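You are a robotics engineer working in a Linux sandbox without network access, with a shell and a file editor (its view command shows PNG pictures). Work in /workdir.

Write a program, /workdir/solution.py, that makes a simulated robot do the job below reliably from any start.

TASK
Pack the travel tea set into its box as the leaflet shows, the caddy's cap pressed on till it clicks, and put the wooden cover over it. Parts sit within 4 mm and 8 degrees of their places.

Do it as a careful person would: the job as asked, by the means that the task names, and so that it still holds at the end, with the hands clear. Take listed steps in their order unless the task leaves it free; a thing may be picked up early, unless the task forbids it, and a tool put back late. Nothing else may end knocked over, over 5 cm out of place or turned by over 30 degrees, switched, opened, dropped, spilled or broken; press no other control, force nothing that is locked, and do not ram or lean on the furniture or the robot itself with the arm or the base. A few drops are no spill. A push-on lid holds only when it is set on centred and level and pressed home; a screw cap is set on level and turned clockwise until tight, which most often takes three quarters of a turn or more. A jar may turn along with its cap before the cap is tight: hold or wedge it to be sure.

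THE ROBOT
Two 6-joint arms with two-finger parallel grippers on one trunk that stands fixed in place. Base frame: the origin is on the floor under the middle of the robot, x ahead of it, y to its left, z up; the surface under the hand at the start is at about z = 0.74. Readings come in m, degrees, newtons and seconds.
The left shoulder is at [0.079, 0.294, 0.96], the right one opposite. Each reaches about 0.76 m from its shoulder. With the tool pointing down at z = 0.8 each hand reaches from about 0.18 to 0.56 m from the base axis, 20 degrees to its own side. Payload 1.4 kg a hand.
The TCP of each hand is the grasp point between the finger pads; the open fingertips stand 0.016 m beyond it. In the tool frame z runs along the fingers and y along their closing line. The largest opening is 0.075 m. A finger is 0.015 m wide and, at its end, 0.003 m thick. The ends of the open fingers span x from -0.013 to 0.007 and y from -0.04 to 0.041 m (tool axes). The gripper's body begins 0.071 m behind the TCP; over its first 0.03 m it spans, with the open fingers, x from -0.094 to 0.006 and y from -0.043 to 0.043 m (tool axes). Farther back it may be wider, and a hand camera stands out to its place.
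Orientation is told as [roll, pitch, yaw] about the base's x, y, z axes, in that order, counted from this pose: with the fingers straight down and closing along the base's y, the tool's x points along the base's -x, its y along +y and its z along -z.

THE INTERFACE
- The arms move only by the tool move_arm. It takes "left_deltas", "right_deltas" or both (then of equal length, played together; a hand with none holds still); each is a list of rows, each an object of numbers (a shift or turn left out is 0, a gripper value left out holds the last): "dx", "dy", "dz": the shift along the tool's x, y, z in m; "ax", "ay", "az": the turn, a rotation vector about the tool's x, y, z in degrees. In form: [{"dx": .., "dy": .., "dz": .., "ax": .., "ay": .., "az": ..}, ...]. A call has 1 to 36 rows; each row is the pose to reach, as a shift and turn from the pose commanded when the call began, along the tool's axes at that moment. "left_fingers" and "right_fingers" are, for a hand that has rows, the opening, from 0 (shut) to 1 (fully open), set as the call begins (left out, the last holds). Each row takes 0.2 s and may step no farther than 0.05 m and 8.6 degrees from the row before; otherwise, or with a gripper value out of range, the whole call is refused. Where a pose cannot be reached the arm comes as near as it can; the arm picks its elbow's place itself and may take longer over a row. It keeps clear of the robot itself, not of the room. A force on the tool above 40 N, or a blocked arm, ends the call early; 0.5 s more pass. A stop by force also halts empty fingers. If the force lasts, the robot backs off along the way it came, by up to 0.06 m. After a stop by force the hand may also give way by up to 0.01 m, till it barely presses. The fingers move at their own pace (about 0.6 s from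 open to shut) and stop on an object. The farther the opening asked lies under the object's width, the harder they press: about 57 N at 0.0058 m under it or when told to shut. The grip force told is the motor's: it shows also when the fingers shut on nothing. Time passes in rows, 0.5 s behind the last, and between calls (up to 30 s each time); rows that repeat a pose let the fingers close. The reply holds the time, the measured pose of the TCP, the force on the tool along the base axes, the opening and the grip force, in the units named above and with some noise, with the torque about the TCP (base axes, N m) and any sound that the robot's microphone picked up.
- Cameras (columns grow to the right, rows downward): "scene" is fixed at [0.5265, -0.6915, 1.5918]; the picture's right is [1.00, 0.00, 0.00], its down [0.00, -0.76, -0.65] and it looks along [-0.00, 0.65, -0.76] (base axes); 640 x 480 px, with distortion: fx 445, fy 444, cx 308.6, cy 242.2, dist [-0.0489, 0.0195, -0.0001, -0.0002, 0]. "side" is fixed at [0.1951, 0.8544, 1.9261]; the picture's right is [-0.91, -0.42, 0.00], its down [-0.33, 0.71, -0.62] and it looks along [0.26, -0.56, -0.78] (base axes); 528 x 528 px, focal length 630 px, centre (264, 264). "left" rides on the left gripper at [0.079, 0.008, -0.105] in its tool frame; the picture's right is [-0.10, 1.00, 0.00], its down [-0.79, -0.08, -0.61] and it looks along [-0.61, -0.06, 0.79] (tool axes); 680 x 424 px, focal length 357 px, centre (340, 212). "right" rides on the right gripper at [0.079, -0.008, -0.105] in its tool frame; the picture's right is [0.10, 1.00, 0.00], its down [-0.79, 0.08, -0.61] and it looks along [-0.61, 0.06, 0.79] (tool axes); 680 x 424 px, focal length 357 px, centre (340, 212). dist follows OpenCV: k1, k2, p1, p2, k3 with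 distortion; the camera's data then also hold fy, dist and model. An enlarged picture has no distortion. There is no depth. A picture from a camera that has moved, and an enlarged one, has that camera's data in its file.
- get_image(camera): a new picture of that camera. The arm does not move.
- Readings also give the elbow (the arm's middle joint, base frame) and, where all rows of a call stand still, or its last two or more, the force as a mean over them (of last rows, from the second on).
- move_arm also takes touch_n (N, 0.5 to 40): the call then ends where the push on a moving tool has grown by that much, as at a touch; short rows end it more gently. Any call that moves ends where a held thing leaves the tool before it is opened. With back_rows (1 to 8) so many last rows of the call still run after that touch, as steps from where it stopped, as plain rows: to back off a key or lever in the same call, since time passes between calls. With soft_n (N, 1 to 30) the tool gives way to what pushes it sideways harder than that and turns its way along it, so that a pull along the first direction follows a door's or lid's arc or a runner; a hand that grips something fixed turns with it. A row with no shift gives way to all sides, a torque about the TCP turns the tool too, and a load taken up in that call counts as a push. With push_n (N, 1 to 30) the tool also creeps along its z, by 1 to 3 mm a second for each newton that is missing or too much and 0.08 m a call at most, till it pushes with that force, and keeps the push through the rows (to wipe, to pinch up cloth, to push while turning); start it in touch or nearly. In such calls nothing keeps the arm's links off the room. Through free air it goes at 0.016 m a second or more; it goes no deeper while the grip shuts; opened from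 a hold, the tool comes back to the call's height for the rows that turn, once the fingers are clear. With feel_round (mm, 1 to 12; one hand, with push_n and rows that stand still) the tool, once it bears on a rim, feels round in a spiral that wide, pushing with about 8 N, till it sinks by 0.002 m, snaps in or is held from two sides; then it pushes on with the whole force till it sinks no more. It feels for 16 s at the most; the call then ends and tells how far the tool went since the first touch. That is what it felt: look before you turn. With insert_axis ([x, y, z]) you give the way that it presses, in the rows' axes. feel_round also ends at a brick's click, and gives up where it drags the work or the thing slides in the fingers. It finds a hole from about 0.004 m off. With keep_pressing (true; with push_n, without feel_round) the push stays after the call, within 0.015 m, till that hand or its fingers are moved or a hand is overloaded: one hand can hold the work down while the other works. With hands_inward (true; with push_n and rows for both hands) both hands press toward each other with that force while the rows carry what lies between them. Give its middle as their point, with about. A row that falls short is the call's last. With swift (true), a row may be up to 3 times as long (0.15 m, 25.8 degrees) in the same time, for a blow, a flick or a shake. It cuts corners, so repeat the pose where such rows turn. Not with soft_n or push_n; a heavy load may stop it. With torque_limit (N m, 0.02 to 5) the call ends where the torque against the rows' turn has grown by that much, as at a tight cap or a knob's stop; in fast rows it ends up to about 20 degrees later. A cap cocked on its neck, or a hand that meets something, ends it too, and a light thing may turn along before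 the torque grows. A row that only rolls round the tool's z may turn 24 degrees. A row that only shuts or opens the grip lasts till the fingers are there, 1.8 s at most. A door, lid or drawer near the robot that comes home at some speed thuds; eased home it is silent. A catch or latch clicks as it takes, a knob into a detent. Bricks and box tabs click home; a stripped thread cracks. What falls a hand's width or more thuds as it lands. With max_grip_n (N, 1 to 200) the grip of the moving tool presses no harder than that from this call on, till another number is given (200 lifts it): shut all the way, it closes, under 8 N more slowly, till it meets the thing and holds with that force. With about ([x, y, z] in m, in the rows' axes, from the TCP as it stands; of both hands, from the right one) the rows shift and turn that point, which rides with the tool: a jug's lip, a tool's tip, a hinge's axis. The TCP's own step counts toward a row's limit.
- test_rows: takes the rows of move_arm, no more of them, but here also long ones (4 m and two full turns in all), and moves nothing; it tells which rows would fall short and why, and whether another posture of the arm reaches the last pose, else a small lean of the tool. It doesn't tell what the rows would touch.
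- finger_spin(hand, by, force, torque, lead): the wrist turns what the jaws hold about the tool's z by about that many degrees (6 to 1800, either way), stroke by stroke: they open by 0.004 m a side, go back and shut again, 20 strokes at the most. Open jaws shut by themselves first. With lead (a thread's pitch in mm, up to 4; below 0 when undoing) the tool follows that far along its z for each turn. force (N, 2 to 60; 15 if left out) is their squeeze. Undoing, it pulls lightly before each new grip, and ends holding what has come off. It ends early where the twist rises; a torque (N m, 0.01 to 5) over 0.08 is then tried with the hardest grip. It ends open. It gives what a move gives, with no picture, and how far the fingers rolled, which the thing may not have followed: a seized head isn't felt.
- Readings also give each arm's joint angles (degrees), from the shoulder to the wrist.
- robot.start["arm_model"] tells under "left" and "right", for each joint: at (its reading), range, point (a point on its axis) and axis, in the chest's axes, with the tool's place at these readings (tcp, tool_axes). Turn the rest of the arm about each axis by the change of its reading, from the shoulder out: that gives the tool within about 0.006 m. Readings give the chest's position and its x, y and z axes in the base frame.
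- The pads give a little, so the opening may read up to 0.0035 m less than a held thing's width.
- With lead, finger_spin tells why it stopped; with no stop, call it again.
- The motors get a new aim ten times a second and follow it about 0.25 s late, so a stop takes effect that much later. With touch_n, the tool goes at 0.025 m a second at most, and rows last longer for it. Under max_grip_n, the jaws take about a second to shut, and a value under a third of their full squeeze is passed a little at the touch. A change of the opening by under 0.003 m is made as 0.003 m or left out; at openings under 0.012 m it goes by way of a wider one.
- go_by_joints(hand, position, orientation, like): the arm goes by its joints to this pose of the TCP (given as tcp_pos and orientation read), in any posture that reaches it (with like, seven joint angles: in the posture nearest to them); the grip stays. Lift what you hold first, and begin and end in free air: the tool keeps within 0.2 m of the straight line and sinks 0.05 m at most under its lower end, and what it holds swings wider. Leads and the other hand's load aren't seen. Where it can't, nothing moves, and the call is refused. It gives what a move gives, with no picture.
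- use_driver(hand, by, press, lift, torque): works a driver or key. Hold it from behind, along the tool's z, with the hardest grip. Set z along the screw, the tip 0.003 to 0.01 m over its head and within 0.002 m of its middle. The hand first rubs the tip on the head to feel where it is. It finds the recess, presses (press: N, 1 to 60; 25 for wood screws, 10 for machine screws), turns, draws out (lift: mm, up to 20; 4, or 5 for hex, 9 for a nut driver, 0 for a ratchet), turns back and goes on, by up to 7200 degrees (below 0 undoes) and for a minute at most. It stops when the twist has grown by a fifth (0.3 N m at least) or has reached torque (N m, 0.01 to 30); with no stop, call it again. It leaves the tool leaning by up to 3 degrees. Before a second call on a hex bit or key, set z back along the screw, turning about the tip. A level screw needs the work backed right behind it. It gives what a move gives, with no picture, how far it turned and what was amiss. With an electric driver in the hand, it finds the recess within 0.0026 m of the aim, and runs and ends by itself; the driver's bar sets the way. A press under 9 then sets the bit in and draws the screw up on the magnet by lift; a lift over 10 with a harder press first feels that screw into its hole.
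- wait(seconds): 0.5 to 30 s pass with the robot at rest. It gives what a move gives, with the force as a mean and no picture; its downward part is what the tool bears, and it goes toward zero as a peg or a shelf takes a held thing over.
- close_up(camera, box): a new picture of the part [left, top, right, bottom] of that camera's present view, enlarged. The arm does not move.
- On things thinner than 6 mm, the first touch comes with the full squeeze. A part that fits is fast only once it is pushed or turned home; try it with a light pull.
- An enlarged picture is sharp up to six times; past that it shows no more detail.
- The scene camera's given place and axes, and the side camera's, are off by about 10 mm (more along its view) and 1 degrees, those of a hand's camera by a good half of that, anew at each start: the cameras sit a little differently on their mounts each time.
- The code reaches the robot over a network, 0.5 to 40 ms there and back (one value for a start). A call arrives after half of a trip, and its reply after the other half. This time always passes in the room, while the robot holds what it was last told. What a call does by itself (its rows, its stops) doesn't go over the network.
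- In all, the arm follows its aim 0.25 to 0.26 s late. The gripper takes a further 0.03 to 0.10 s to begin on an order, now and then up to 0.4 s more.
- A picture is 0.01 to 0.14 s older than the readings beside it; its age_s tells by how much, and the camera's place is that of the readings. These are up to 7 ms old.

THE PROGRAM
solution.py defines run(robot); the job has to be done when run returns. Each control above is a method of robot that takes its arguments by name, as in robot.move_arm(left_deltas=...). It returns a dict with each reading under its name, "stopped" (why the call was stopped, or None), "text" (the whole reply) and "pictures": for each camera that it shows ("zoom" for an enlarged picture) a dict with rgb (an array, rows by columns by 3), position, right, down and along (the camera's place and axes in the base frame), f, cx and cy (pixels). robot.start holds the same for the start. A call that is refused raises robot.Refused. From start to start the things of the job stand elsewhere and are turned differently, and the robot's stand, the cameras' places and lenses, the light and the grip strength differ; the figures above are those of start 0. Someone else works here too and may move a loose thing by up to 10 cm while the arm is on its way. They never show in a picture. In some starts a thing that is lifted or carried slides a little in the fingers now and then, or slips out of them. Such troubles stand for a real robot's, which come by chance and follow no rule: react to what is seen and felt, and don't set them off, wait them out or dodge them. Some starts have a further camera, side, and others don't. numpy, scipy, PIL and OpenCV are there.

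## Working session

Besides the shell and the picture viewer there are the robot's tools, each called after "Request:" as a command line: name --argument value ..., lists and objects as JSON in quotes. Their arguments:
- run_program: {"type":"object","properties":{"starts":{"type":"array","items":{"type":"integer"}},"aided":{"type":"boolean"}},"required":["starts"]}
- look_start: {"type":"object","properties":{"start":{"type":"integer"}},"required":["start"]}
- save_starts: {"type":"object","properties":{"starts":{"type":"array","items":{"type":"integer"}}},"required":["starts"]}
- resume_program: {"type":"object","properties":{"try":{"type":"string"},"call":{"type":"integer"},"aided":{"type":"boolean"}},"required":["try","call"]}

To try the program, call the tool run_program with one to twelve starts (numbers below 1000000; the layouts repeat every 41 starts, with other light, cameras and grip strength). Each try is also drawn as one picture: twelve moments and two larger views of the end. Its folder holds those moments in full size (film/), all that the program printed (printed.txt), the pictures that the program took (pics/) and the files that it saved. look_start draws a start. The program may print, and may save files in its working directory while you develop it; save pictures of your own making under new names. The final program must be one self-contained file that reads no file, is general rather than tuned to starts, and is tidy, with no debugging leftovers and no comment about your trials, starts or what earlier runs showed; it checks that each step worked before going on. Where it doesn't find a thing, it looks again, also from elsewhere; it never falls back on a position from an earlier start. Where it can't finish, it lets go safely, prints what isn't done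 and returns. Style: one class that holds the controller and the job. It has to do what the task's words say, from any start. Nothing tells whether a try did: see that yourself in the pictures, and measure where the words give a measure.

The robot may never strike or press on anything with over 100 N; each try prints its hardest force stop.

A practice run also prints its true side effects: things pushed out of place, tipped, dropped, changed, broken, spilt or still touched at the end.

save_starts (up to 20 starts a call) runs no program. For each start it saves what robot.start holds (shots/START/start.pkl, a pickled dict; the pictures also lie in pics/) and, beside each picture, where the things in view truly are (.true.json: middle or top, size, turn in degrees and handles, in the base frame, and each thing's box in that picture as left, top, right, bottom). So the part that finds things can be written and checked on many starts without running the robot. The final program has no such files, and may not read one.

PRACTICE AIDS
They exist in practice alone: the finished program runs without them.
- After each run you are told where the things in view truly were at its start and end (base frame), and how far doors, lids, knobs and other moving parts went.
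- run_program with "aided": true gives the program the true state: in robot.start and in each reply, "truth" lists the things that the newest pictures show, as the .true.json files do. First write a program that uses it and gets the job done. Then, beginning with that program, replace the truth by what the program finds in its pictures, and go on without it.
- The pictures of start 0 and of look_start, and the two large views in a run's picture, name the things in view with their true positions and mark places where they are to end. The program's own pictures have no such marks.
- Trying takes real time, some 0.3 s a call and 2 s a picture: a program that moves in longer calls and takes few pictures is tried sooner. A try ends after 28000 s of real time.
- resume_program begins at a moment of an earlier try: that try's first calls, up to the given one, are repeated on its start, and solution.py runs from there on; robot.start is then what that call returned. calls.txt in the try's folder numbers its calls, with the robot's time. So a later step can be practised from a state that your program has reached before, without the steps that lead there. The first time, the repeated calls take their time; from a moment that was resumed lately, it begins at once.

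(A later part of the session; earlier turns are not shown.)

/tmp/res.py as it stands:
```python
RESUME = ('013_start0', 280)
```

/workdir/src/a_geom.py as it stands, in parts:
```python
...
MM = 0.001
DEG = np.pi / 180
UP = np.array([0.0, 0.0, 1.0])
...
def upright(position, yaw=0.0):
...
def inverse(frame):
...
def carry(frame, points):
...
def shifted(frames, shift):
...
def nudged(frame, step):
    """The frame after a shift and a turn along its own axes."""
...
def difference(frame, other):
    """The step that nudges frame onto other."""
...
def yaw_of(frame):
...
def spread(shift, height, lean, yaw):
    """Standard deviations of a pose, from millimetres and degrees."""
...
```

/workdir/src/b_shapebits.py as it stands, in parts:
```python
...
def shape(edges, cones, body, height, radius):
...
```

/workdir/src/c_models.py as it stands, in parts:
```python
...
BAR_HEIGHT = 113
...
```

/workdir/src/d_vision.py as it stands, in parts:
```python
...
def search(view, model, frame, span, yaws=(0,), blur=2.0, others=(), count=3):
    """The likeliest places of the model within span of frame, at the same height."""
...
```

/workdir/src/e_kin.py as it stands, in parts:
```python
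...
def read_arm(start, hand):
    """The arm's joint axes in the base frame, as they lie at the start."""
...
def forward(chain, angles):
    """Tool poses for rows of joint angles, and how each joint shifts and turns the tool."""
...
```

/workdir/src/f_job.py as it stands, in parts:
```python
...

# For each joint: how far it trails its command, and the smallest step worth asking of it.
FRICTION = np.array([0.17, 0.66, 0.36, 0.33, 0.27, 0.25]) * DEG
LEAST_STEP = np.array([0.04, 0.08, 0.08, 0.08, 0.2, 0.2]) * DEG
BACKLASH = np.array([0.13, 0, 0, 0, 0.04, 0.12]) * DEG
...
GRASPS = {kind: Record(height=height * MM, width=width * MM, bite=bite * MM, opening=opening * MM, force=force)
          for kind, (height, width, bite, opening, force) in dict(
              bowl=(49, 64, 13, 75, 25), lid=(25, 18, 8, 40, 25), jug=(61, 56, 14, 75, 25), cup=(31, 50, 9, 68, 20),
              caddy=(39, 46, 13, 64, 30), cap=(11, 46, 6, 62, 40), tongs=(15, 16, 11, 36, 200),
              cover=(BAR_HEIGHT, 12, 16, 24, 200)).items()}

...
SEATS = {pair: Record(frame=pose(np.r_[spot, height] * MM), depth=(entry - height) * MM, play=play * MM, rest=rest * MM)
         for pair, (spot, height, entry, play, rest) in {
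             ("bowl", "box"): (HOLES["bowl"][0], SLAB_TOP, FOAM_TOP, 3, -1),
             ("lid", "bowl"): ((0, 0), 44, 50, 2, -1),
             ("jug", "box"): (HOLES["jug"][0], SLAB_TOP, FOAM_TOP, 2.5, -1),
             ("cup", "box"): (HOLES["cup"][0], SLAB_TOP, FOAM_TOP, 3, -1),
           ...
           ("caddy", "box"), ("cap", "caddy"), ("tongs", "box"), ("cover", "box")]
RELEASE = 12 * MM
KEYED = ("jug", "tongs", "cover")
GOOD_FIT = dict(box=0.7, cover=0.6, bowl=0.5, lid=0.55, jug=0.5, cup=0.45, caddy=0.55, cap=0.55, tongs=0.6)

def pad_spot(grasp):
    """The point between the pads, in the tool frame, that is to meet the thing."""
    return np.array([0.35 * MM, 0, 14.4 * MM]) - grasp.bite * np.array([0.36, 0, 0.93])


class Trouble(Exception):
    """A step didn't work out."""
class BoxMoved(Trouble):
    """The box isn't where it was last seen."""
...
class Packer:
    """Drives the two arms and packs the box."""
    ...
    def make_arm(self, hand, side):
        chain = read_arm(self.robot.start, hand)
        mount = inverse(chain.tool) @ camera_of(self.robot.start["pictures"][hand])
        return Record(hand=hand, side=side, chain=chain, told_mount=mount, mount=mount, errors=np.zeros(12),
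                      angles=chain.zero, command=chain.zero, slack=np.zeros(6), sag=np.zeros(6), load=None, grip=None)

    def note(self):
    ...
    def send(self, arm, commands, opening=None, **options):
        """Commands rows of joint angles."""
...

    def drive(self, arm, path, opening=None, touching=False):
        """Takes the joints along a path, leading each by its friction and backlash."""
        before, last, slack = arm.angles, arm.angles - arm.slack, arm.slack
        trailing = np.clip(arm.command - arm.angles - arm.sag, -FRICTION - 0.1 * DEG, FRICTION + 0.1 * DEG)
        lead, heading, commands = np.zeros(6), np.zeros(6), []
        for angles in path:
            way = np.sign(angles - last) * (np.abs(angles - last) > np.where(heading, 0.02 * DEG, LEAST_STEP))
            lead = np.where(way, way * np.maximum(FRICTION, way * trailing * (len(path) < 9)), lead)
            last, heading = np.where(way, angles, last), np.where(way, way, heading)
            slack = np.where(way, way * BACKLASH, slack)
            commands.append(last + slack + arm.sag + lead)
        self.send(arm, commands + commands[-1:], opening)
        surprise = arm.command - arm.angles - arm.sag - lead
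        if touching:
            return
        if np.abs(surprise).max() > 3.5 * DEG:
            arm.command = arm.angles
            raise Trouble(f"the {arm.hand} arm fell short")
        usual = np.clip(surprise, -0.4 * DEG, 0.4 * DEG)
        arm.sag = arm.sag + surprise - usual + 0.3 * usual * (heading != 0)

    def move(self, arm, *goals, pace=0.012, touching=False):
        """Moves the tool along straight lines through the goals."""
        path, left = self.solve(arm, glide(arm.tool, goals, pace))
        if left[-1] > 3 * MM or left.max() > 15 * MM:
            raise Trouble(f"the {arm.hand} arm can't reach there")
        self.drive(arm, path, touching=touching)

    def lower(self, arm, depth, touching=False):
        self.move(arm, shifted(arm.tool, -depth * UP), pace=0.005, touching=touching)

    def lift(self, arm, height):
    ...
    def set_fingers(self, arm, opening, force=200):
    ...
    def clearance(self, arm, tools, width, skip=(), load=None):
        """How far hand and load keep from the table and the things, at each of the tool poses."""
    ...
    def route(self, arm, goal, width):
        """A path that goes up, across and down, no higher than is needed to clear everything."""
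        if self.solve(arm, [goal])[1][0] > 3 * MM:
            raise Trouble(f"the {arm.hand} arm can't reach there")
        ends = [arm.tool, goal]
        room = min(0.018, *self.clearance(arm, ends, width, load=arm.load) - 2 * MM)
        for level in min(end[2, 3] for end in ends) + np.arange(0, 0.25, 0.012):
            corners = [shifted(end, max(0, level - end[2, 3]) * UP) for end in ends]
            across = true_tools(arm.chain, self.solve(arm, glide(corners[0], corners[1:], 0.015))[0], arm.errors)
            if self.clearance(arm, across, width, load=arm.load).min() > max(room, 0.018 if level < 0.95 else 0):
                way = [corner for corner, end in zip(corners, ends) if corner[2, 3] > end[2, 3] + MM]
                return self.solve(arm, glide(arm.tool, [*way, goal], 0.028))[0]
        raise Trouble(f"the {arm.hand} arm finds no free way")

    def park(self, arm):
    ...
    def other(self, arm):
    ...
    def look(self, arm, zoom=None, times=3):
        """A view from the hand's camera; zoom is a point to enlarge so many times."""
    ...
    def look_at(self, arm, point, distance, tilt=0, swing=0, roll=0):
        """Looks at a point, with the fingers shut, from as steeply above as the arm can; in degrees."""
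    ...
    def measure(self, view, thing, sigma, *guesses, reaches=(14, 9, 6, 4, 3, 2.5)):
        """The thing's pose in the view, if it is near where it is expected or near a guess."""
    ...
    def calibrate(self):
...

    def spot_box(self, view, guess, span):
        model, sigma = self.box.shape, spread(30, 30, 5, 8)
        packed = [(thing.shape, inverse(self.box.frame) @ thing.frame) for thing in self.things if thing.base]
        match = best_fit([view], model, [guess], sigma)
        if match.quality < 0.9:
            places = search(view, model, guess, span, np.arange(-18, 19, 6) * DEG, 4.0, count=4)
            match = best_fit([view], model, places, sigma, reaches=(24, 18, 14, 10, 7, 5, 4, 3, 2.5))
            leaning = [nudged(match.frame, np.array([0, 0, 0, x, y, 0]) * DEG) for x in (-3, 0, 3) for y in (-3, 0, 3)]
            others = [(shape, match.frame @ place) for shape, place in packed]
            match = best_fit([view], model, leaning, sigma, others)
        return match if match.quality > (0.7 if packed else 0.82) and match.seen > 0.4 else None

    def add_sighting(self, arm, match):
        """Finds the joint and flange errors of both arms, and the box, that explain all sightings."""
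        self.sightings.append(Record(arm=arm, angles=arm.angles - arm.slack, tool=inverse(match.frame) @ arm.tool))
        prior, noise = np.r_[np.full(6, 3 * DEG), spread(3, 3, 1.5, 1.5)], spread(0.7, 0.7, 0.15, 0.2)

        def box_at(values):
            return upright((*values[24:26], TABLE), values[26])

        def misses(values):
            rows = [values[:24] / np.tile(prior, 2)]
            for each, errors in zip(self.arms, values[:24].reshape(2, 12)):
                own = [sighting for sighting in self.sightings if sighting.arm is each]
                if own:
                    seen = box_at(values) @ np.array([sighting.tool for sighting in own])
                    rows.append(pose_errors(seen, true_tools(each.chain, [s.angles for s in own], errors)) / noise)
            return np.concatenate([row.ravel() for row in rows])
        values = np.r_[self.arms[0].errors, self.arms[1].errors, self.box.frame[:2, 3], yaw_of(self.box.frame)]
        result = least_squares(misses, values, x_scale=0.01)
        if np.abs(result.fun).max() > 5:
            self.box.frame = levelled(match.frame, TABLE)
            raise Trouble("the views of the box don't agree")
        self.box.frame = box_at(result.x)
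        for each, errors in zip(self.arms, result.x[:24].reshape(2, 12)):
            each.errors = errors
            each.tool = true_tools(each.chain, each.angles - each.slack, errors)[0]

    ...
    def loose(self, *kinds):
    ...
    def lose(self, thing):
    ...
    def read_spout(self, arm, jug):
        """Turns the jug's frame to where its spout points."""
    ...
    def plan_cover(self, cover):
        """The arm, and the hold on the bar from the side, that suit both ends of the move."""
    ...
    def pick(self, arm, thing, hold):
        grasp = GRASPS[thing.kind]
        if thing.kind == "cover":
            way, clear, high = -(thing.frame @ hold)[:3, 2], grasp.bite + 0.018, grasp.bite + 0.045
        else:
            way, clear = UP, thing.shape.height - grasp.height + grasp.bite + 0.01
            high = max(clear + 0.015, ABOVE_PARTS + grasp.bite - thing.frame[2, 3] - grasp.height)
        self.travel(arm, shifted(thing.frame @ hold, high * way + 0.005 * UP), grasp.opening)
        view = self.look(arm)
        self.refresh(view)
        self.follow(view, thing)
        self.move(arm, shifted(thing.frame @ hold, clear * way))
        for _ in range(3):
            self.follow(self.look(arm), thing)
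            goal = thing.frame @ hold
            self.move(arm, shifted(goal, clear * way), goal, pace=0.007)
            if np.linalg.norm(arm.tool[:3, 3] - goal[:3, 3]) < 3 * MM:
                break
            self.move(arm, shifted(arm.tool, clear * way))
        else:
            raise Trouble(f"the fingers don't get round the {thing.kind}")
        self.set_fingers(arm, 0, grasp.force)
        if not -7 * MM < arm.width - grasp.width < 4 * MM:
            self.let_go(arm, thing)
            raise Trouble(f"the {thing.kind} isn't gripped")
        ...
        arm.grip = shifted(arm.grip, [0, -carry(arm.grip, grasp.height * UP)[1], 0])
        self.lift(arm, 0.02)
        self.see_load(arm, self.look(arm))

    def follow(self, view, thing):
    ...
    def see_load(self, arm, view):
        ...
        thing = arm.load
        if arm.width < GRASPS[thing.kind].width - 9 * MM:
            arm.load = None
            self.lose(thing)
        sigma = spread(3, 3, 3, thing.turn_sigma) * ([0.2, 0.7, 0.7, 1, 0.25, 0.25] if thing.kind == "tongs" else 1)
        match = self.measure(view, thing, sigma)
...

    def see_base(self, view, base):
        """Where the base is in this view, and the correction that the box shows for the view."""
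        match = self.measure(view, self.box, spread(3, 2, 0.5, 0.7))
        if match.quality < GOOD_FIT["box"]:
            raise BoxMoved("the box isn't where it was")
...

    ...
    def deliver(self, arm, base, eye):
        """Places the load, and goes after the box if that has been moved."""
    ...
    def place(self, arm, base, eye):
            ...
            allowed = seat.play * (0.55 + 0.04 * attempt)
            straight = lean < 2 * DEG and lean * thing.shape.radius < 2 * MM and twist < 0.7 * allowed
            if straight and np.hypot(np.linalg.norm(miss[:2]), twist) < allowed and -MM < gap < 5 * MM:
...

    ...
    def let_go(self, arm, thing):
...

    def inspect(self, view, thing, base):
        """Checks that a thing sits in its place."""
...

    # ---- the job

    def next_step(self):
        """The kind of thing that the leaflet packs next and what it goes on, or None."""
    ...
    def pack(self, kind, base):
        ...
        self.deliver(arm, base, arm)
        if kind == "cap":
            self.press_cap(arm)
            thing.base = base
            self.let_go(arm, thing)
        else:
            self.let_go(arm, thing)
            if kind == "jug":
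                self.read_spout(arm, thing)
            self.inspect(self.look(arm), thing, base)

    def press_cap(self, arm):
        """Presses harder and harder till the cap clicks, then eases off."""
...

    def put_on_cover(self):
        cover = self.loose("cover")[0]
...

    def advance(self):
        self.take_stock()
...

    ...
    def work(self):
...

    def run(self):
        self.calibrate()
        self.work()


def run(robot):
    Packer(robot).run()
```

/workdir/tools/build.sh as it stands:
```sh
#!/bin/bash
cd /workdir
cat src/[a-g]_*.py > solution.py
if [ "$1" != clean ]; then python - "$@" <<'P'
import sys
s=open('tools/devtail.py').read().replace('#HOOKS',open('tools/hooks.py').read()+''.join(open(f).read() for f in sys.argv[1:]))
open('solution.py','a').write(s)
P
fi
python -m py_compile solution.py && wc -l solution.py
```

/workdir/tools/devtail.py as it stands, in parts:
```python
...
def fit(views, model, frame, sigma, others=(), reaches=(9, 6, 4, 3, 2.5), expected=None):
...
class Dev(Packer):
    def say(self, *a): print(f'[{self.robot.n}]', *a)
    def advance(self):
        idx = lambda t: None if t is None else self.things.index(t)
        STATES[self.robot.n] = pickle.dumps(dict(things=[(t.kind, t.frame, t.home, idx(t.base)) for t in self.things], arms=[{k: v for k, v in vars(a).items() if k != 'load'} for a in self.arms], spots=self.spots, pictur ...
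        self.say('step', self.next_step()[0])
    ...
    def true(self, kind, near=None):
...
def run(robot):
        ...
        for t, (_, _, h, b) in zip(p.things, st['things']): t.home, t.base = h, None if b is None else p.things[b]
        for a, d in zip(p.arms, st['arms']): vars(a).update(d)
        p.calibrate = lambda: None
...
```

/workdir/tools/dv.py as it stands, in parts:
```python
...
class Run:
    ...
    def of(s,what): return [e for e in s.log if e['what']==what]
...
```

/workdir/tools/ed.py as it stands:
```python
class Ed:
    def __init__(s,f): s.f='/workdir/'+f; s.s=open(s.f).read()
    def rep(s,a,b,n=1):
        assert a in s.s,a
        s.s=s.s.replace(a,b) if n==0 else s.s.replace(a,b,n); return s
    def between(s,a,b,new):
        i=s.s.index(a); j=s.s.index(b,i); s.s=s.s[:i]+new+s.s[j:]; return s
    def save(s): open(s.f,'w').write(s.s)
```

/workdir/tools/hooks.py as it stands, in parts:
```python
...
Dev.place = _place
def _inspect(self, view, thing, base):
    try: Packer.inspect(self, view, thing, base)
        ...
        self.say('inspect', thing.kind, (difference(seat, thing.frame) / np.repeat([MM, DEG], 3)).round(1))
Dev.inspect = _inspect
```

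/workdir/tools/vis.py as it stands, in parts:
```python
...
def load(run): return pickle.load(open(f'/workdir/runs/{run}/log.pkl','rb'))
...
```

View /workdir/view/m.png

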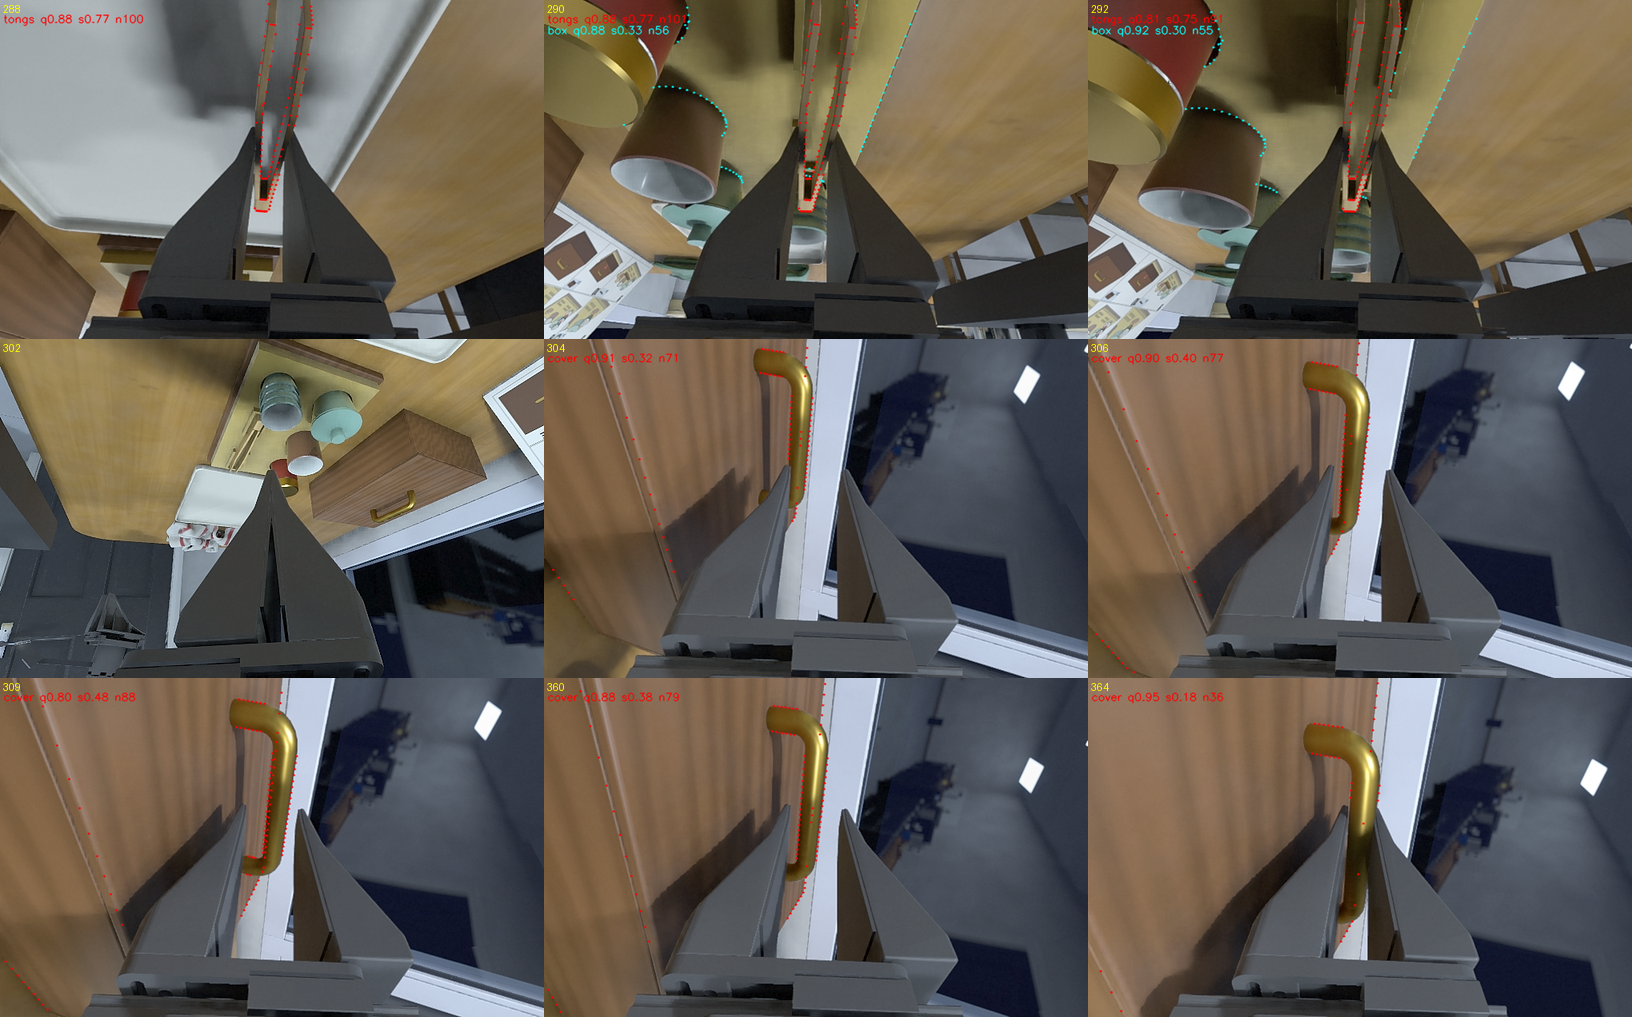

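View /workdir/view/m2.png

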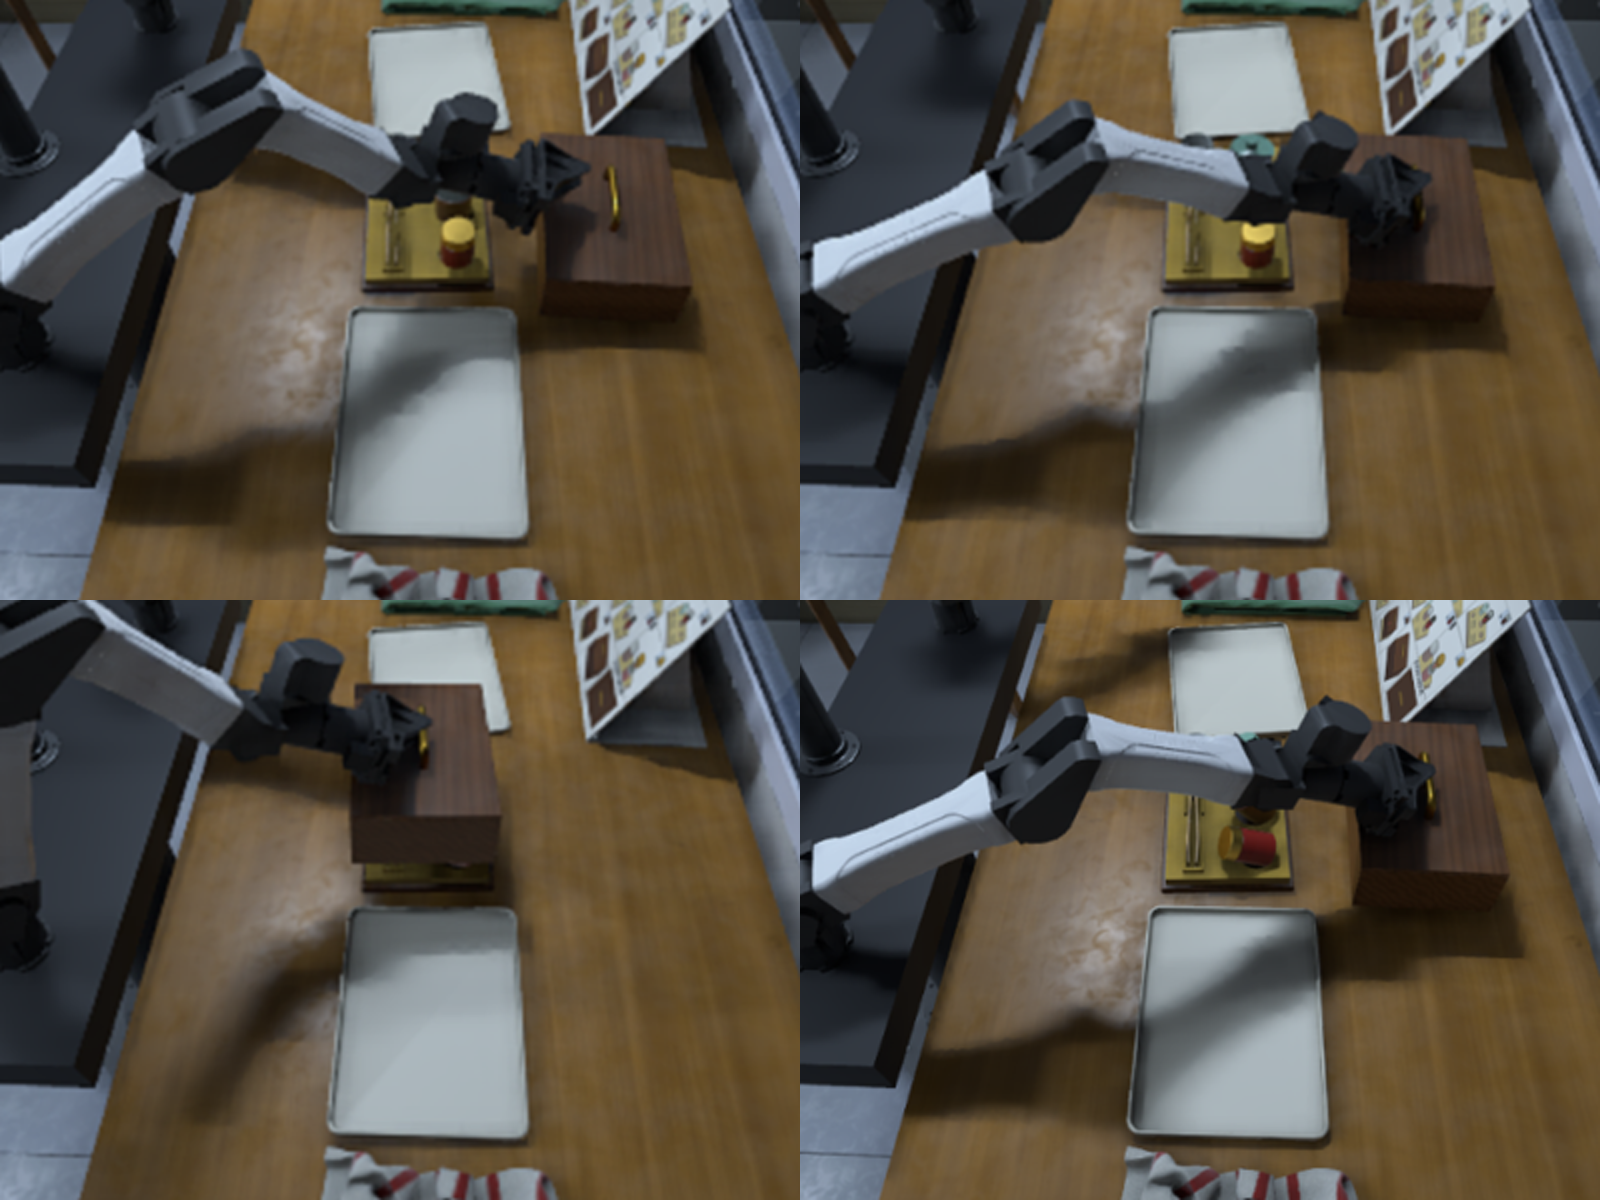

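```bash
cd /workdir/tools; python - <<'E'
from dv import *
R=Run('019_start0')
old=Run('013_start0')
st=dict(old.start)
ch=read_arm(st,'right')
calls={e['n']:e for e in R.of('call')}
for e in R.of('drive'):
    if e['n']>=359 and e['hand']=='right':
        J=forward(ch,e['after'])[1][0]
        o=calls[e['n']]['out']
        print(e['n'],'short+sag',((e['path'][-1]-e['after']+e['sag'])/DEG).round(2),'Jz',J[2].round(3),'force',o['right_force'],o['right_ft_torque'],'moved',((e['after']-e['before'])/DEG).round(1))
for n in range(360,369):
    t=[t for t in calls[n]['out'].get('truth',[]) if 'cover' in t['name']]
    print(n,calls[n]['name'],t and (t[0]['centre'],t[0]['tilt'],t[0]['foot_top_z']),calls[n]['out'].get('right_tcp_pos'))
print(ch.limits/DEG, ch.points, ch.axes)
E
```

```text
359 short+sag [-0.05  0.13 -0.39  0.25 -0.02 -0.16] Jz [ 0.    -0.705 -0.459 -0.233 -0.001  0.041] force [-6.3, -1.9, 2.0] [0.05, -0.07, 0.0] moved [ -0.6   8.3 -12.4   4.3  -0.7  -0.4]
361 short+sag [-0.06  0.15 -0.04 -0.03 -0.07 -0.05] Jz [ 0.    -0.736 -0.476 -0.233 -0.002  0.041] force [-8.6, -3.0, 2.7] [0.0, -0.03, -0.02] moved [ -0.8  11.9 -22.4  10.4  -0.9  -0.5]
363 short+sag [ 0.01 -1.23 -0.62  0.41  0.15 -0.8 ] Jz [ 0.    -0.733 -0.473 -0.231 -0.003  0.041] force [3.6, 0.9, -3.9] [0.26, -0.24, -0.09] moved [-0.  -1.4  1.3  1.5 -0.1  0.8]
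365 short+sag [-0.05 -1.37 -0.62 -4.04  0.15  0.36] Jz [ 0.    -0.512 -0.409 -0.22   0.011  0.04 ] force [3.7, 2.7, -3.6] [-0.05, 0.06, 0.09] moved [ 16.3 -56.8  82.8 -19.7  10.3   3.7]
366 short+sag [ 0.01  1.33 -1.65  0.83 -0.09 -0.4 ] Jz [ 0.    -0.507 -0.432 -0.223  0.011  0.04 ] force [0.6, -0.5, -6.1] [0.08, -0.04, 0.01] moved [ 0.  -6.5 -1.1  6.   0.2  0. ]
368 short+sag [-0.05 -0.45  5.32 -4.96  0.33 -1.75] Jz [ 0.    -0.736 -0.478 -0.23  -0.003  0.041] force [-6.2, -2.9, -0.7] [-0.01, 0.1, -0.01] moved [-16.   61.8 -84.4  18.5 -10.5  -2.1]
360 get_image ([0.768, -0.047, 0.801], 0, [0.74, 0.861]) None
361 move_arm ([0.768, -0.047, 0.801], 0, [0.74, 0.861]) [0.77, -0.0392, 0.8554]
362 move_arm ([0.769, -0.048, 0.801], 0, [0.74, 0.862]) [0.7698, -0.0399, 0.8525]
363 move_arm ([0.766, -0.049, 0.801], 0, [0.74, 0.862]) [0.7671, -0.0407, 0.8542]
364 get_image ([0.766, -0.049, 0.801], 0, [0.74, 0.862]) None
365 move_arm ([0.503, -0.019, 0.877], 5, [0.804, 0.951]) [0.5042, -0.006, 0.9293]
366 move_arm ([0.5, -0.021, 0.92], 3, [0.851, 0.99]) [0.5006, -0.0092, 0.9723]
367 move_arm ([0.5, -0.02, 0.921], 3, [0.852, 0.99]) [0.5007, -0.009, 0.9731]
368 move_arm ([0.771, -0.045, 0.824], 1, [0.761, 0.887]) [0.7686, -0.0363, 0.8792]
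[[-148.  173.]
 [ -88.  118.]
 [   2.  175.]
 [ -88.   88.]
 [   2.  178.]
 [-118.  118.]] [[ 0.0599 -0.3     0.9191]
 [ 0.0778 -0.3088  0.96  ]
 [ 0.1001 -0.3198  1.2228]
 [ 0.3258 -0.4313  1.2394]
 [ 0.3615 -0.449   1.1656]
 [ 0.326  -0.4319  1.1301]] [[ 0.      0.      1.    ]
 [ 0.4429  0.8966  0.    ]
 [ 0.4429  0.8966  0.    ]
 [ 0.4429  0.8966  0.    ]
 [-0.8966  0.4429 -0.0042]
 [-0.0016 -0.0128 -0.9999]]
```

```bash
cd /workdir/tools; python - <<'E'
from dv import *
for name in ['012_start0','012_start2','019_start0']:
  R=Run(name)
  for hand in ('right','left'):
    ch=read_arm(R.start,hand)
    calls={e['n']:e for e in R.of('call')}
    L=[];T=[]
    for e in R.of('drive'):
        if e['hand']==hand and e['lag'].any():
            J=forward(ch,e['after'])[1][0]; o=calls[e['n']]['out']
            T.append(J.T@np.r_[o[hand+'_force'],o[hand+'_ft_torque']]); L.append(e['lag'])
    L=np.array(L);T=np.array(T)
    if len(L)>5: print(name,hand,len(L),'kp',[round(-np.polyfit(L[:,j],T[:,j],1)[0],1) for j in range(6)],'corr',[round(np.corrcoef(L[:,j],T[:,j])[0,1],2) for j in range(6)])
E
```

```text
012_start0 right 60 kp [np.float64(69.3), np.float64(32.5), np.float64(97.9), np.float64(-26.9), np.float64(-14.7), np.float64(8.2)] corr [np.float64(-0.66), np.float64(-0.46), np.float64(-0.75), np.float64(0.31), np.float64(0.42), np.float64(-0.37)]
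012_start0 left 94 kp [np.float64(49.2), np.float64(24.2), np.float64(76.0), np.float64(-30.4), np.float64(-5.8), np.float64(10.5)] corr [np.float64(-0.51), np.float64(-0.49), np.float64(-0.61), np.float64(0.3), np.float64(0.19), np.float64(-0.49)]
012_start2 right 29 kp [np.float64(44.0), np.float64(-0.2), np.float64(133.2), np.float64(-40.5), np.float64(-8.7), np.float64(14.8)] corr [np.float64(-0.6), np.float64(0.0), np.float64(-0.84), np.float64(0.37), np.float64(0.37), np.float64(-0.7)]
012_start2 left 38 kp [np.float64(72.9), np.float64(-11.5), np.float64(92.8), np.float64(-63.9), np.float64(-15.5), np.float64(15.0)] corr [np.float64(-0.59), np.float64(0.21), np.float64(-0.77), np.float64(0.63), np.float64(0.65), np.float64(-0.54)]
019_start0 right 45 kp [np.float64(45.9), np.float64(37.9), np.float64(42.9), np.float64(-12.1), np.float64(5.0), np.float64(5.6)] corr [np.float64(-0.61), np.float64(-0.66), np.float64(-0.59), np.float64(0.2), np.float64(-0.21), np.float64(-0.48)]
019_start0 left 8 kp [np.float64(25.8), np.float64(25.1), np.float64(-31.5), np.float64(42.9), np.float64(22.7), np.float64(4.0)] corr [np.float64(-0.51), np.float64(-0.11), np.float64(0.15), np.float64(-0.4), np.float64(-0.84), np.float64(-0.55)]
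```

```bash
cd /workdir/tools; python - <<'E'
from dv import *
rows=[]
for name in ['010_start0','010_start2','010_start4','010_start6','011_start2','012_start0','012_start2','019_start0']:
  R=Run(name)
  for hand in ('right','left'):
    ch=read_arm(Run('013_start0').start if name=='019_start0' else R.start,hand)
    for e in R.of('drive'):
        if e['hand']==hand and e['lag'].any() and len(e['path'])>3 and not(name=='019_start0' and e['n']>361):
            J=forward(ch,e['after'])[1][0]; p=np.vstack([e['before'],e['path']])
            way=np.zeros(6)
            for j in range(6):
                for q in p[::-1]:
                    if abs(p[-1,j]-q[j])>0.6*DEG: way[j]=np.sign(p[-1,j]-q[j]); break
            rows.append((name[4:]+hand,way,np.abs(J[2]),e['lag']/DEG,e['after']))
keys=sorted({r[0] for r in rows})
for j in range(6):
    for k in keys+['all']:
        rr=[r for r in rows if (r[0]==k or k=='all') and r[1][j]]
        if len(rr)<30: continue
        w=np.array([r[1][j] for r in rr]); z=np.array([r[2][j] for r in rr]); y=np.array([r[3][j] for r in rr]); z0=[0,.5,.35,.1,0,0][j]
        A=np.c_[w,w*(z-z0),np.ones(len(w)),z-z0]
        if j not in(1,2,3): A=A[:,[0,2]]
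        s=least_squares(lambda x:A@x-y,np.zeros(A.shape[1]),loss='soft_l1',f_scale=.1)
        print(j,k,len(rr),s.x.round(2),'mad',np.median(abs(s.fun)).round(2),'z',np.percentile(z,[5,50,95]).round(2))
E
```

```text
0 start0left 51 [ 0.24 -0.02] mad 0.06 z [0. 0. 0.]
0 start0right 81 [0.24 0.  ] mad 0.06 z [0. 0. 0.]
0 start2left 52 [ 0.17 -0.01] mad 0.05 z [0. 0. 0.]
0 start2right 45 [ 0.24 -0.02] mad 0.05 z [0. 0. 0.]
0 all 267 [ 0.22 -0.01] mad 0.07 z [0. 0. 0.]
1 start0left 108 [ 0.89  1.31 -0.16 -0.42] mad 0.1 z [0.27 0.44 0.52]
1 start0right 111 [ 0.86  1.13 -0.2  -0.24] mad 0.11 z [0.25 0.45 0.73]
1 start2left 58 [ 0.81  0.94 -0.06 -0.23] mad 0.08 z [0.25 0.43 0.54]
1 start2right 57 [ 0.87  1.47 -0.24 -0.7 ] mad 0.13 z [0.23 0.38 0.56]
1 all 373 [ 0.86  1.23 -0.16 -0.44] mad 0.13 z [0.25 0.43 0.7 ]
2 start0left 113 [ 0.25 -0.78 -0.27 -0.64] mad 0.2 z [0.24 0.27 0.33]
2 start0right 111 [ 0.5   0.92 -0.05  0.58] mad 0.17 z [0.24 0.28 0.47]
2 start2left 58 [ 0.18 -3.68 -0.16 -0.55] mad 0.23 z [0.23 0.28 0.33]
2 start2right 59 [ 0.13 -2.78 -0.04 -0.18] mad 0.13 z [0.22 0.27 0.33]
2 all 380 [ 0.43  0.38 -0.09  0.4 ] mad 0.18 z [0.23 0.27 0.45]
3 start0left 113 [ 0.35  1.51 -0.07 -1.64] mad 0.15 z [0.01 0.03 0.09]
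3 start0right 113 [ 0.36  1.19 -0.03 -0.3 ] mad 0.14 z [0.   0.03 0.23]
3 start2left 58 [ 0.34 -0.18 -0.07 -0.56] mad 0.2 z [0.   0.03 0.09]
3 start2right 59 [ 0.42  1.52 -0.38 -4.11] mad 0.13 z [0.01 0.03 0.08]
3 all 382 [ 0.37  1.1  -0.05 -0.5 ] mad 0.16 z [0.   0.03 0.23]
4 start0left 46 [ 0.3  -0.05] mad 0.11 z [0.   0.01 0.03]
4 start0right 65 [0.31 0.03] mad 0.13 z [0.   0.   0.02]
4 start2left 52 [ 0.24 -0.05] mad 0.17 z [0.   0.   0.05]
4 start2right 45 [ 0.32 -0.06] mad 0.13 z [0.   0.01 0.03]
4 all 246 [ 0.3  -0.02] mad 0.12 z [0.   0.01 0.03]
5 start0left 52 [0.24 0.  ] mad 0.1 z [0.   0.   0.01]
5 start0right 54 [ 0.21 -0.03] mad 0.11 z [0.   0.   0.04]
5 start2left 52 [ 0.24 -0.01] mad 0.12 z [0.   0.   0.01]
5 start2right 45 [ 0.21 -0.1 ] mad 0.13 z [0.   0.   0.01]
5 all 241 [ 0.23 -0.03] mad 0.12 z [0.   0.   0.01]
```

```bash
cd /workdir/tools; python - <<'E'
from dv import *
R=Run('019_start0'); last=None
for e in R.of('call'):
    t=[t for t in e['out'].get('truth',[]) if 'cover' in t['name']]
    if t and t[0]['centre']!=last: last=t[0]['centre']; print(e['n'],e['name'],last,t[0]['yaw'],e['out'].get('right_tcp_pos'))
E
```

```text
281 move_arm [0.757, -0.048, 0.801] -93.0 [0.4671, -0.3329, 0.8433]
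310 move_arm [0.759, -0.048, 0.801] -93.0 [0.762, -0.0416, 0.8574]
313 move_arm [0.76, -0.048, 0.801] -93.0 [0.7614, -0.0393, 0.8576]
328 move_arm [0.761, -0.048, 0.801] -93.0 [0.764, -0.0402, 0.8572]
331 move_arm [0.764, -0.047, 0.801] -93.0 [0.7654, -0.0403, 0.8578]
344 move_arm [0.763, -0.048, 0.801] -93.0 [0.736, -0.0373, 0.8606]
346 move_arm [0.766, -0.047, 0.801] -93.0 [0.7679, -0.0408, 0.8577]
349 move_arm [0.768, -0.047, 0.801] -93.0 [0.7681, -0.038, 0.8585]
362 move_arm [0.769, -0.048, 0.801] -92.0 [0.7698, -0.0399, 0.8525]
363 move_arm [0.766, -0.049, 0.801] -92.0 [0.7671, -0.0407, 0.8542]
365 move_arm [0.503, -0.019, 0.877] -86.0 [0.5042, -0.006, 0.9293]
366 move_arm [0.5, -0.021, 0.92] -86.0 [0.5006, -0.0092, 0.9723]
367 move_arm [0.5, -0.02, 0.921] -86.0 [0.5007, -0.009, 0.9731]
368 move_arm [0.771, -0.045, 0.824] -92.0 [0.7686, -0.0363, 0.8792]
```

```bash
cd /workdir; PYTHONPATH=tools python - <<'E'
from ed import Ed
e=Ed('src/f_job.py')
e.between('# For each joint: how far it trails','LEAST_STEP','''# For each joint: its stiffness in N m, the weight of the arm that it bears as if at the hand in N,
# how far it trails its command without load, the smallest step worth asking of it, and its play.
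STIFFNESS = np.array([80, 80, 80, 10, 10, 10])
OWN_WEIGHT = np.array([0, 16, 15, 1.75, 1.75, 0])
FRICTION = np.array([0.18, 0.18, 0.05, 0.3, 0.27, 0.24]) * DEG
''')
e.rep("sag=np.zeros(6), load=None, grip=None)","sag=np.zeros(6),\n                      load=None, grip=None, weight=0.0)")
e.between('    def drive(self, arm, path','    def move(self','''    def drive(self, arm, path, opening=None, touching=False):
        """Takes the joints along a path, leading each by its load, friction and backlash."""
        give = droop(arm.chain, [arm.angles, *path])
        frictions = FRICTION + 0.11 * np.abs(give) * (OWN_WEIGHT + arm.weight)
        last, slack, most = arm.angles - arm.slack, arm.slack, frictions[0] + 0.1 * DEG
        trailing = np.clip(arm.command - arm.angles - arm.sag - arm.weight * give[0], -most, most)
        heading, commands = np.zeros(6), []
        for angles, friction, yielding in zip(path, frictions[1:], give[1:]):
            way = np.sign(angles - last) * (np.abs(angles - last) > np.where(heading, 0.02 * DEG, LEAST_STEP))
            last, heading = np.where(way, angles, last), np.where(way, way, heading)
            lead = heading * np.maximum(friction, heading * trailing * (len(path) < 9)) + arm.weight * yielding
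            slack = np.where(way, way * BACKLASH, slack)
            commands.append(last + slack + arm.sag + lead)
        self.send(arm, commands + commands[-1:], opening)
        surprise = arm.command - arm.angles - arm.sag - lead
        if touching:
            return
        if np.abs(surprise).max() > 3.5 * DEG:
            arm.command = arm.command - surprise
            raise Trouble(f"the {arm.hand} arm fell short")
        usual = np.clip(surprise, -0.4 * DEG, 0.4 * DEG)
        arm.sag = arm.sag + surprise - usual + 0.3 * usual * (heading != 0)

    def bear(self, arm, weight):
        """Takes up a weight, or hands it over to what the load stands on, without moving."""
        change, arm.weight = (weight - arm.weight) * droop(arm.chain, arm.angles)[0], weight
        if change.any():
            self.send(arm, np.linspace(arm.command, arm.command + change, 7)[1:])

''')
e.rep('''def pad_spot(grasp):''','''def droop(chain, angles):
    """How far each joint gives way for each newton that hangs from the hand."""
    return forward(chain, angles)[1][:, 2] / STIFFNESS


def pad_spot(grasp):''')
e.rep('cover=(BAR_HEIGHT, 12, 16, 24, 200)','cover=(BAR_HEIGHT, 12, 16, 29, 200)')
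e.rep('RELEASE = 12 * MM','RELEASE, COVER_WEIGHT = 12 * MM, 3.6')
e.rep('''        for _ in range(3):
            self.follow(self.look(arm), thing)
            goal = thing.frame @ hold
            self.move(arm, shifted(goal, clear * way), goal, pace=0.007)
            if np.linalg.norm(arm.tool[:3, 3] - goal[:3, 3]) < 3 * MM:
                break
''','''        miss = np.zeros(3)
        for _ in range(3):
            self.follow(self.look(arm), thing)
            goal = thing.frame @ hold
            aim = shifted(goal, -np.clip(0.7 * miss, -3 * MM, 3 * MM))
            self.move(arm, shifted(aim, clear * way), aim, pace=0.007)
            miss = arm.tool[:3, 3] - goal[:3, 3]
            if np.linalg.norm(miss) < (5 if thing.kind == "cover" else 3) * MM:
                break
''')
e.rep('''        self.lift(arm, 0.02)
        self.see_load''','''        self.bear(arm, COVER_WEIGHT * (thing.kind == "cover"))
        self.lift(arm, 0.02)
        self.see_load''')
e.rep('''        arm.load = None
        self.set_fingers(arm, GRASPS[thing.kind].width + RELEASE)''','''        self.bear(arm, 0)
        arm.load = None
        self.set_fingers(arm, GRASPS[thing.kind].width + RELEASE)''')
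e.rep('''        room = min(0.018, *self.clearance(arm, ends, width, load=arm.load) - 2 * MM)
''','''        margin = 0.035 if arm.weight else 0.018
''')
e.rep('''            if self.clearance(arm, across, width, load=arm.load).min() > max(room, 0.018 if level < 0.95 else 0):''','''            if self.clearance(arm, across, width, load=arm.load).min() > (margin if level < 1.0 else margin / 2):''')
e.save()
E
grep -n "def route" -A16 src/f_job.py
```

```text
206:    def route(self, arm, goal, width):
207-        """A path that goes up, across and down, no higher than is needed to clear everything."""
208-        if self.solve(arm, [goal])[1][0] > 3 * MM:
209-            raise Trouble(f"the {arm.hand} arm can't reach there")
210-        ends = [arm.tool, goal]
211-        margin = 0.035 if arm.weight else 0.018
212-        for level in min(end[2, 3] for end in ends) + np.arange(0, 0.25, 0.012):
213-            corners = [shifted(end, max(0, level - end[2, 3]) * UP) for end in ends]
214-            across = true_tools(arm.chain, self.solve(arm, glide(corners[0], corners[1:], 0.015))[0], arm.errors)
215-            if self.clearance(arm, across, width, load=arm.load).min() > (margin if level < 1.0 else margin / 2):
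216-                way = [corner for corner, end in zip(corners, ends) if corner[2, 3] > end[2, 3] + MM]
217-                return self.solve(arm, glide(arm.tool, [*way, goal], 0.028))[0]
218-        raise Trouble(f"the {arm.hand} arm finds no free way")
219-
220-    def park(self, arm):
221-        aside = tool_pose((0.29, arm.side * 0.45, 0.96), 10 * DEG, arm.side * 25 * DEG)
222-        self.drive(arm, self.route(arm, aside, arm.width))
```

```bash
cd /workdir; PYTHONPATH=tools python - <<'E'
from ed import Ed
e=Ed('src/f_job.py')
e.rep("            arm.command = arm.command - surprise\n","            self.send(arm, [arm.command - surprise] * 2)\n")
e.between('    def spot_box(self','    def add_sighting','''    def spot_box(self, view, guess, span):
        """Finds the box, with what is packed in it, within span of the guess."""
        def around(frame):
            change = frame @ inverse(self.box.frame)
            return [(thing.shape, change @ thing.frame if thing.base else thing.frame)
                    for thing in self.things if thing is not self.box]

        def best(frames, reaches=(14, 9, 6, 4, 3, 2.5)):
            fits = [fit([view], self.box.shape, frame, spread(30, 30, 5, 8), around(frame), reaches) for frame in frames]
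            return max(fits, key=lambda option: option.quality * option.count)
        match = best([guess])
        if match.quality < 0.9:
            places = search(view, self.box.shape, guess, span, np.arange(-18, 19, 6) * DEG, 4.0, count=4)
            rough = best([guess, *places], (24, 18, 14, 10, 7, 5, 4, 3, 2.5)).frame
            match = best([nudged(rough, np.array([0, 0, 0, x, y, 0]) * DEG) for x in (-3, 0, 3) for y in (-3, 0, 3)])
        packed = any(thing.base for thing in self.things)
        return match if match.quality > (0.75 if packed else 0.82) and match.seen > 0.4 else None

''')
e.rep('''        match = self.measure(view, self.box, spread(3, 2, 0.5, 0.7))
''','''        match = self.measure(view, self.box, spread(3, 0.2, 0.1, 1) if self.watching else spread(3, 2, 0.5, 0.7))
''')
e.between('    def inspect(self','    # ---- the job','''    def seated(self, view, thing):
        """Whether a thing sits in its place on its base; None if it isn't made out."""
        frame, correction = self.see_base(view, thing.base)
        seat = frame @ SEATS[thing.kind, thing.base.kind].frame
        guesses = [upright(seat[:3, 3], yaw_of(thing.frame)), thing.frame]
        match = self.measure(view, thing, spread(3, 3, 3, thing.turn_sigma), *guesses)
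        if match.quality < GOOD_FIT[thing.kind] or match.seen < 0.3:
            return None
        thing.frame = inverse(correction) @ match.frame
        miss = difference(seat, match.frame)
        askew = np.linalg.norm(miss[3:5]) > 5 * DEG or (thing.kind in KEYED and abs(miss[5]) > 6 * DEG)
        return not askew and np.linalg.norm(miss[:2]) < 3.3 * MM and abs(miss[2]) < 2.5 * MM

    def inspect(self, arm, *things):
        """Checks that things sit in their places, and looks from elsewhere at any that don't seem to."""
        view = self.look(arm)
        for thing in things:
            verdicts = [self.seated(view, thing)]
            for swing in (0, 30, -30):
                if not verdicts[-1]:
                    middle = carry(thing.frame, thing.shape.height / 2 * UP)
                    view = self.look_at(arm, middle, 0.25 + thing.shape.radius, 10, swing)
                    verdicts.append(self.seated(view, thing))
            if not verdicts[-1]:
                thing.base = None
                if all(verdict is None for verdict in verdicts):
                    self.lose(thing)
                raise Trouble(f"the {thing.kind} doesn't sit in its place")

''')
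e.between('''        if kind == "cap":
            self.press_cap(arm)''','    def press_cap','''        if kind == "cap":
            self.press_cap(arm)
        thing.base = base
        self.let_go(arm, thing)
        if kind == "jug":
            self.read_spout(arm, thing)
        self.inspect(arm, thing)

''')
e.between('    def put_on_cover','    def advance','''    def watch(self, eye):
        """Sets a hand's camera beside the box, and takes out of its pose what error the box shows."""
        self.look_at(eye, self.box.frame[:3, 3] + 0.02 * UP, 0.45, 28, -eye.side * 25)
        self.watching = eye
        match = self.spot_box(self.look(eye), self.box.frame, 0.05)
        if not match or np.linalg.norm(match.frame[:3, 3] - self.box.frame[:3, 3]) > 6 * MM:
            raise BoxMoved("the box isn't where it was")
        error = inverse(eye.tool) @ self.box.frame @ inverse(match.frame) @ eye.tool
        eye.errors[6:] = difference(np.eye(4), nudged(np.eye(4), eye.errors[6:]) @ error)

    def put_on_cover(self):
        cover = self.loose("cover")[0]
        arm, hold = self.plan_cover(cover)
        eye = self.other(arm)
        self.look_at(eye, self.box.frame[:3, 3], 0.33, 10)
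        bases = [thing.base for thing in self.things]
        self.inspect(eye, *[thing for thing in self.things if thing.base and thing not in bases])
        self.watch(eye)
        self.pick(arm, cover, hold)
        self.deliver(arm, self.box, eye)
        cover.base = self.box
        self.let_go(arm, cover)
        self.inspect(eye, cover)
        self.watching = None

''')
e.rep('''            straight = lean < 2 * DEG and lean * thing.shape.radius < 2 * MM and twist < 0.7 * allowed''','''            straight = lean < 2 * DEG and lean * thing.shape.radius < 3 * MM and twist < 0.7 * allowed''')
e.between('    def run(self):','def run(robot)','''    def run(self):
        try:
            self.calibrate()
            self.work()
        except (Trouble, self.robot.Refused) as trouble:
            self.give_up(trouble)

    def give_up(self, trouble):
        """Lets go safely and tells what isn't done."""
        step = self.next_step()
        print(f"Stopped, as {trouble}.", f"Not done: the {step[0]} and all that follows it." if step else "")
        for deed in (self.free_hands, *(lambda arm=arm: self.park(arm) for arm in self.arms)):
            try:
                deed()
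            except (Trouble, self.robot.Refused) as further:
                print(f"While clearing the hands: {further}.")


''')
e.save()
e=Ed('tools/hooks.py')
e.between('def _inspect','Dev.inspect','''def _seated(self, view, thing):
    v = Packer.seated(self, view, thing)
    seat = thing.base.frame @ SEATS[thing.kind, thing.base.kind].frame
    self.say('seated', thing.kind, v, (difference(seat, thing.frame) / np.repeat([MM, DEG], 3)).round(1))
    return v
''').rep('Dev.inspect = _inspect','Dev.seated = _seated').save()
E
cat > /tmp/verb.py <<'E'
def _see_base(self, view, base):
    r = Packer.see_base(self, view, base)
    a = [a for a in self.arms if a.load]
    if a: self.say('  miss', (difference(r[0] @ SEATS[a[0].load.kind, base.kind].frame, a[0].load.frame) / np.repeat([MM, DEG], 3)).round(1), 'box', (difference(self.box.frame, r[1] @ self.box.frame) / np.repeat([MM, DEG], 3)).round(1), 'sag', (a[0].sag / DEG).round(1), [(t['centre'], t['yaw'], t['tilt']) for t in (self.true(a[0].load.kind), self.true('box')) if t])
    return r
Dev.see_base = _see_base
E
echo "RESUME = ('019_start0', 299)" > /tmp/res.py; python - <<'E'
import re
s=open('/workdir/tools/devtail.py').read()
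s=s.replace("if not STATES else None, arm_model","if not STATES else None, arm_model")
s=s.replace("        for a, d in zip(p.arms, st['arms']): vars(a).update(d)","        for a, d in zip(p.arms, st['arms']): vars(a).update(d)")
open('/workdir/tools/devtail.py','w').write(s)
E
tools/build.sh /tmp/res.py /tmp/verb.py; tail -3 runs/019_start0/calls.txt; head -3 runs/019_start0/calls.txt; wc -l runs/019_start0/calls.txt
```

```text
1553 solution.py
366 695.7 s move_arm
367 700.7 s move_arm
368 705.6 s move_arm
1 4.4 s move_arm
2 7.8 s move_arm
3 12.7 s move_arm
368 runs/019_start0/calls.txt
```

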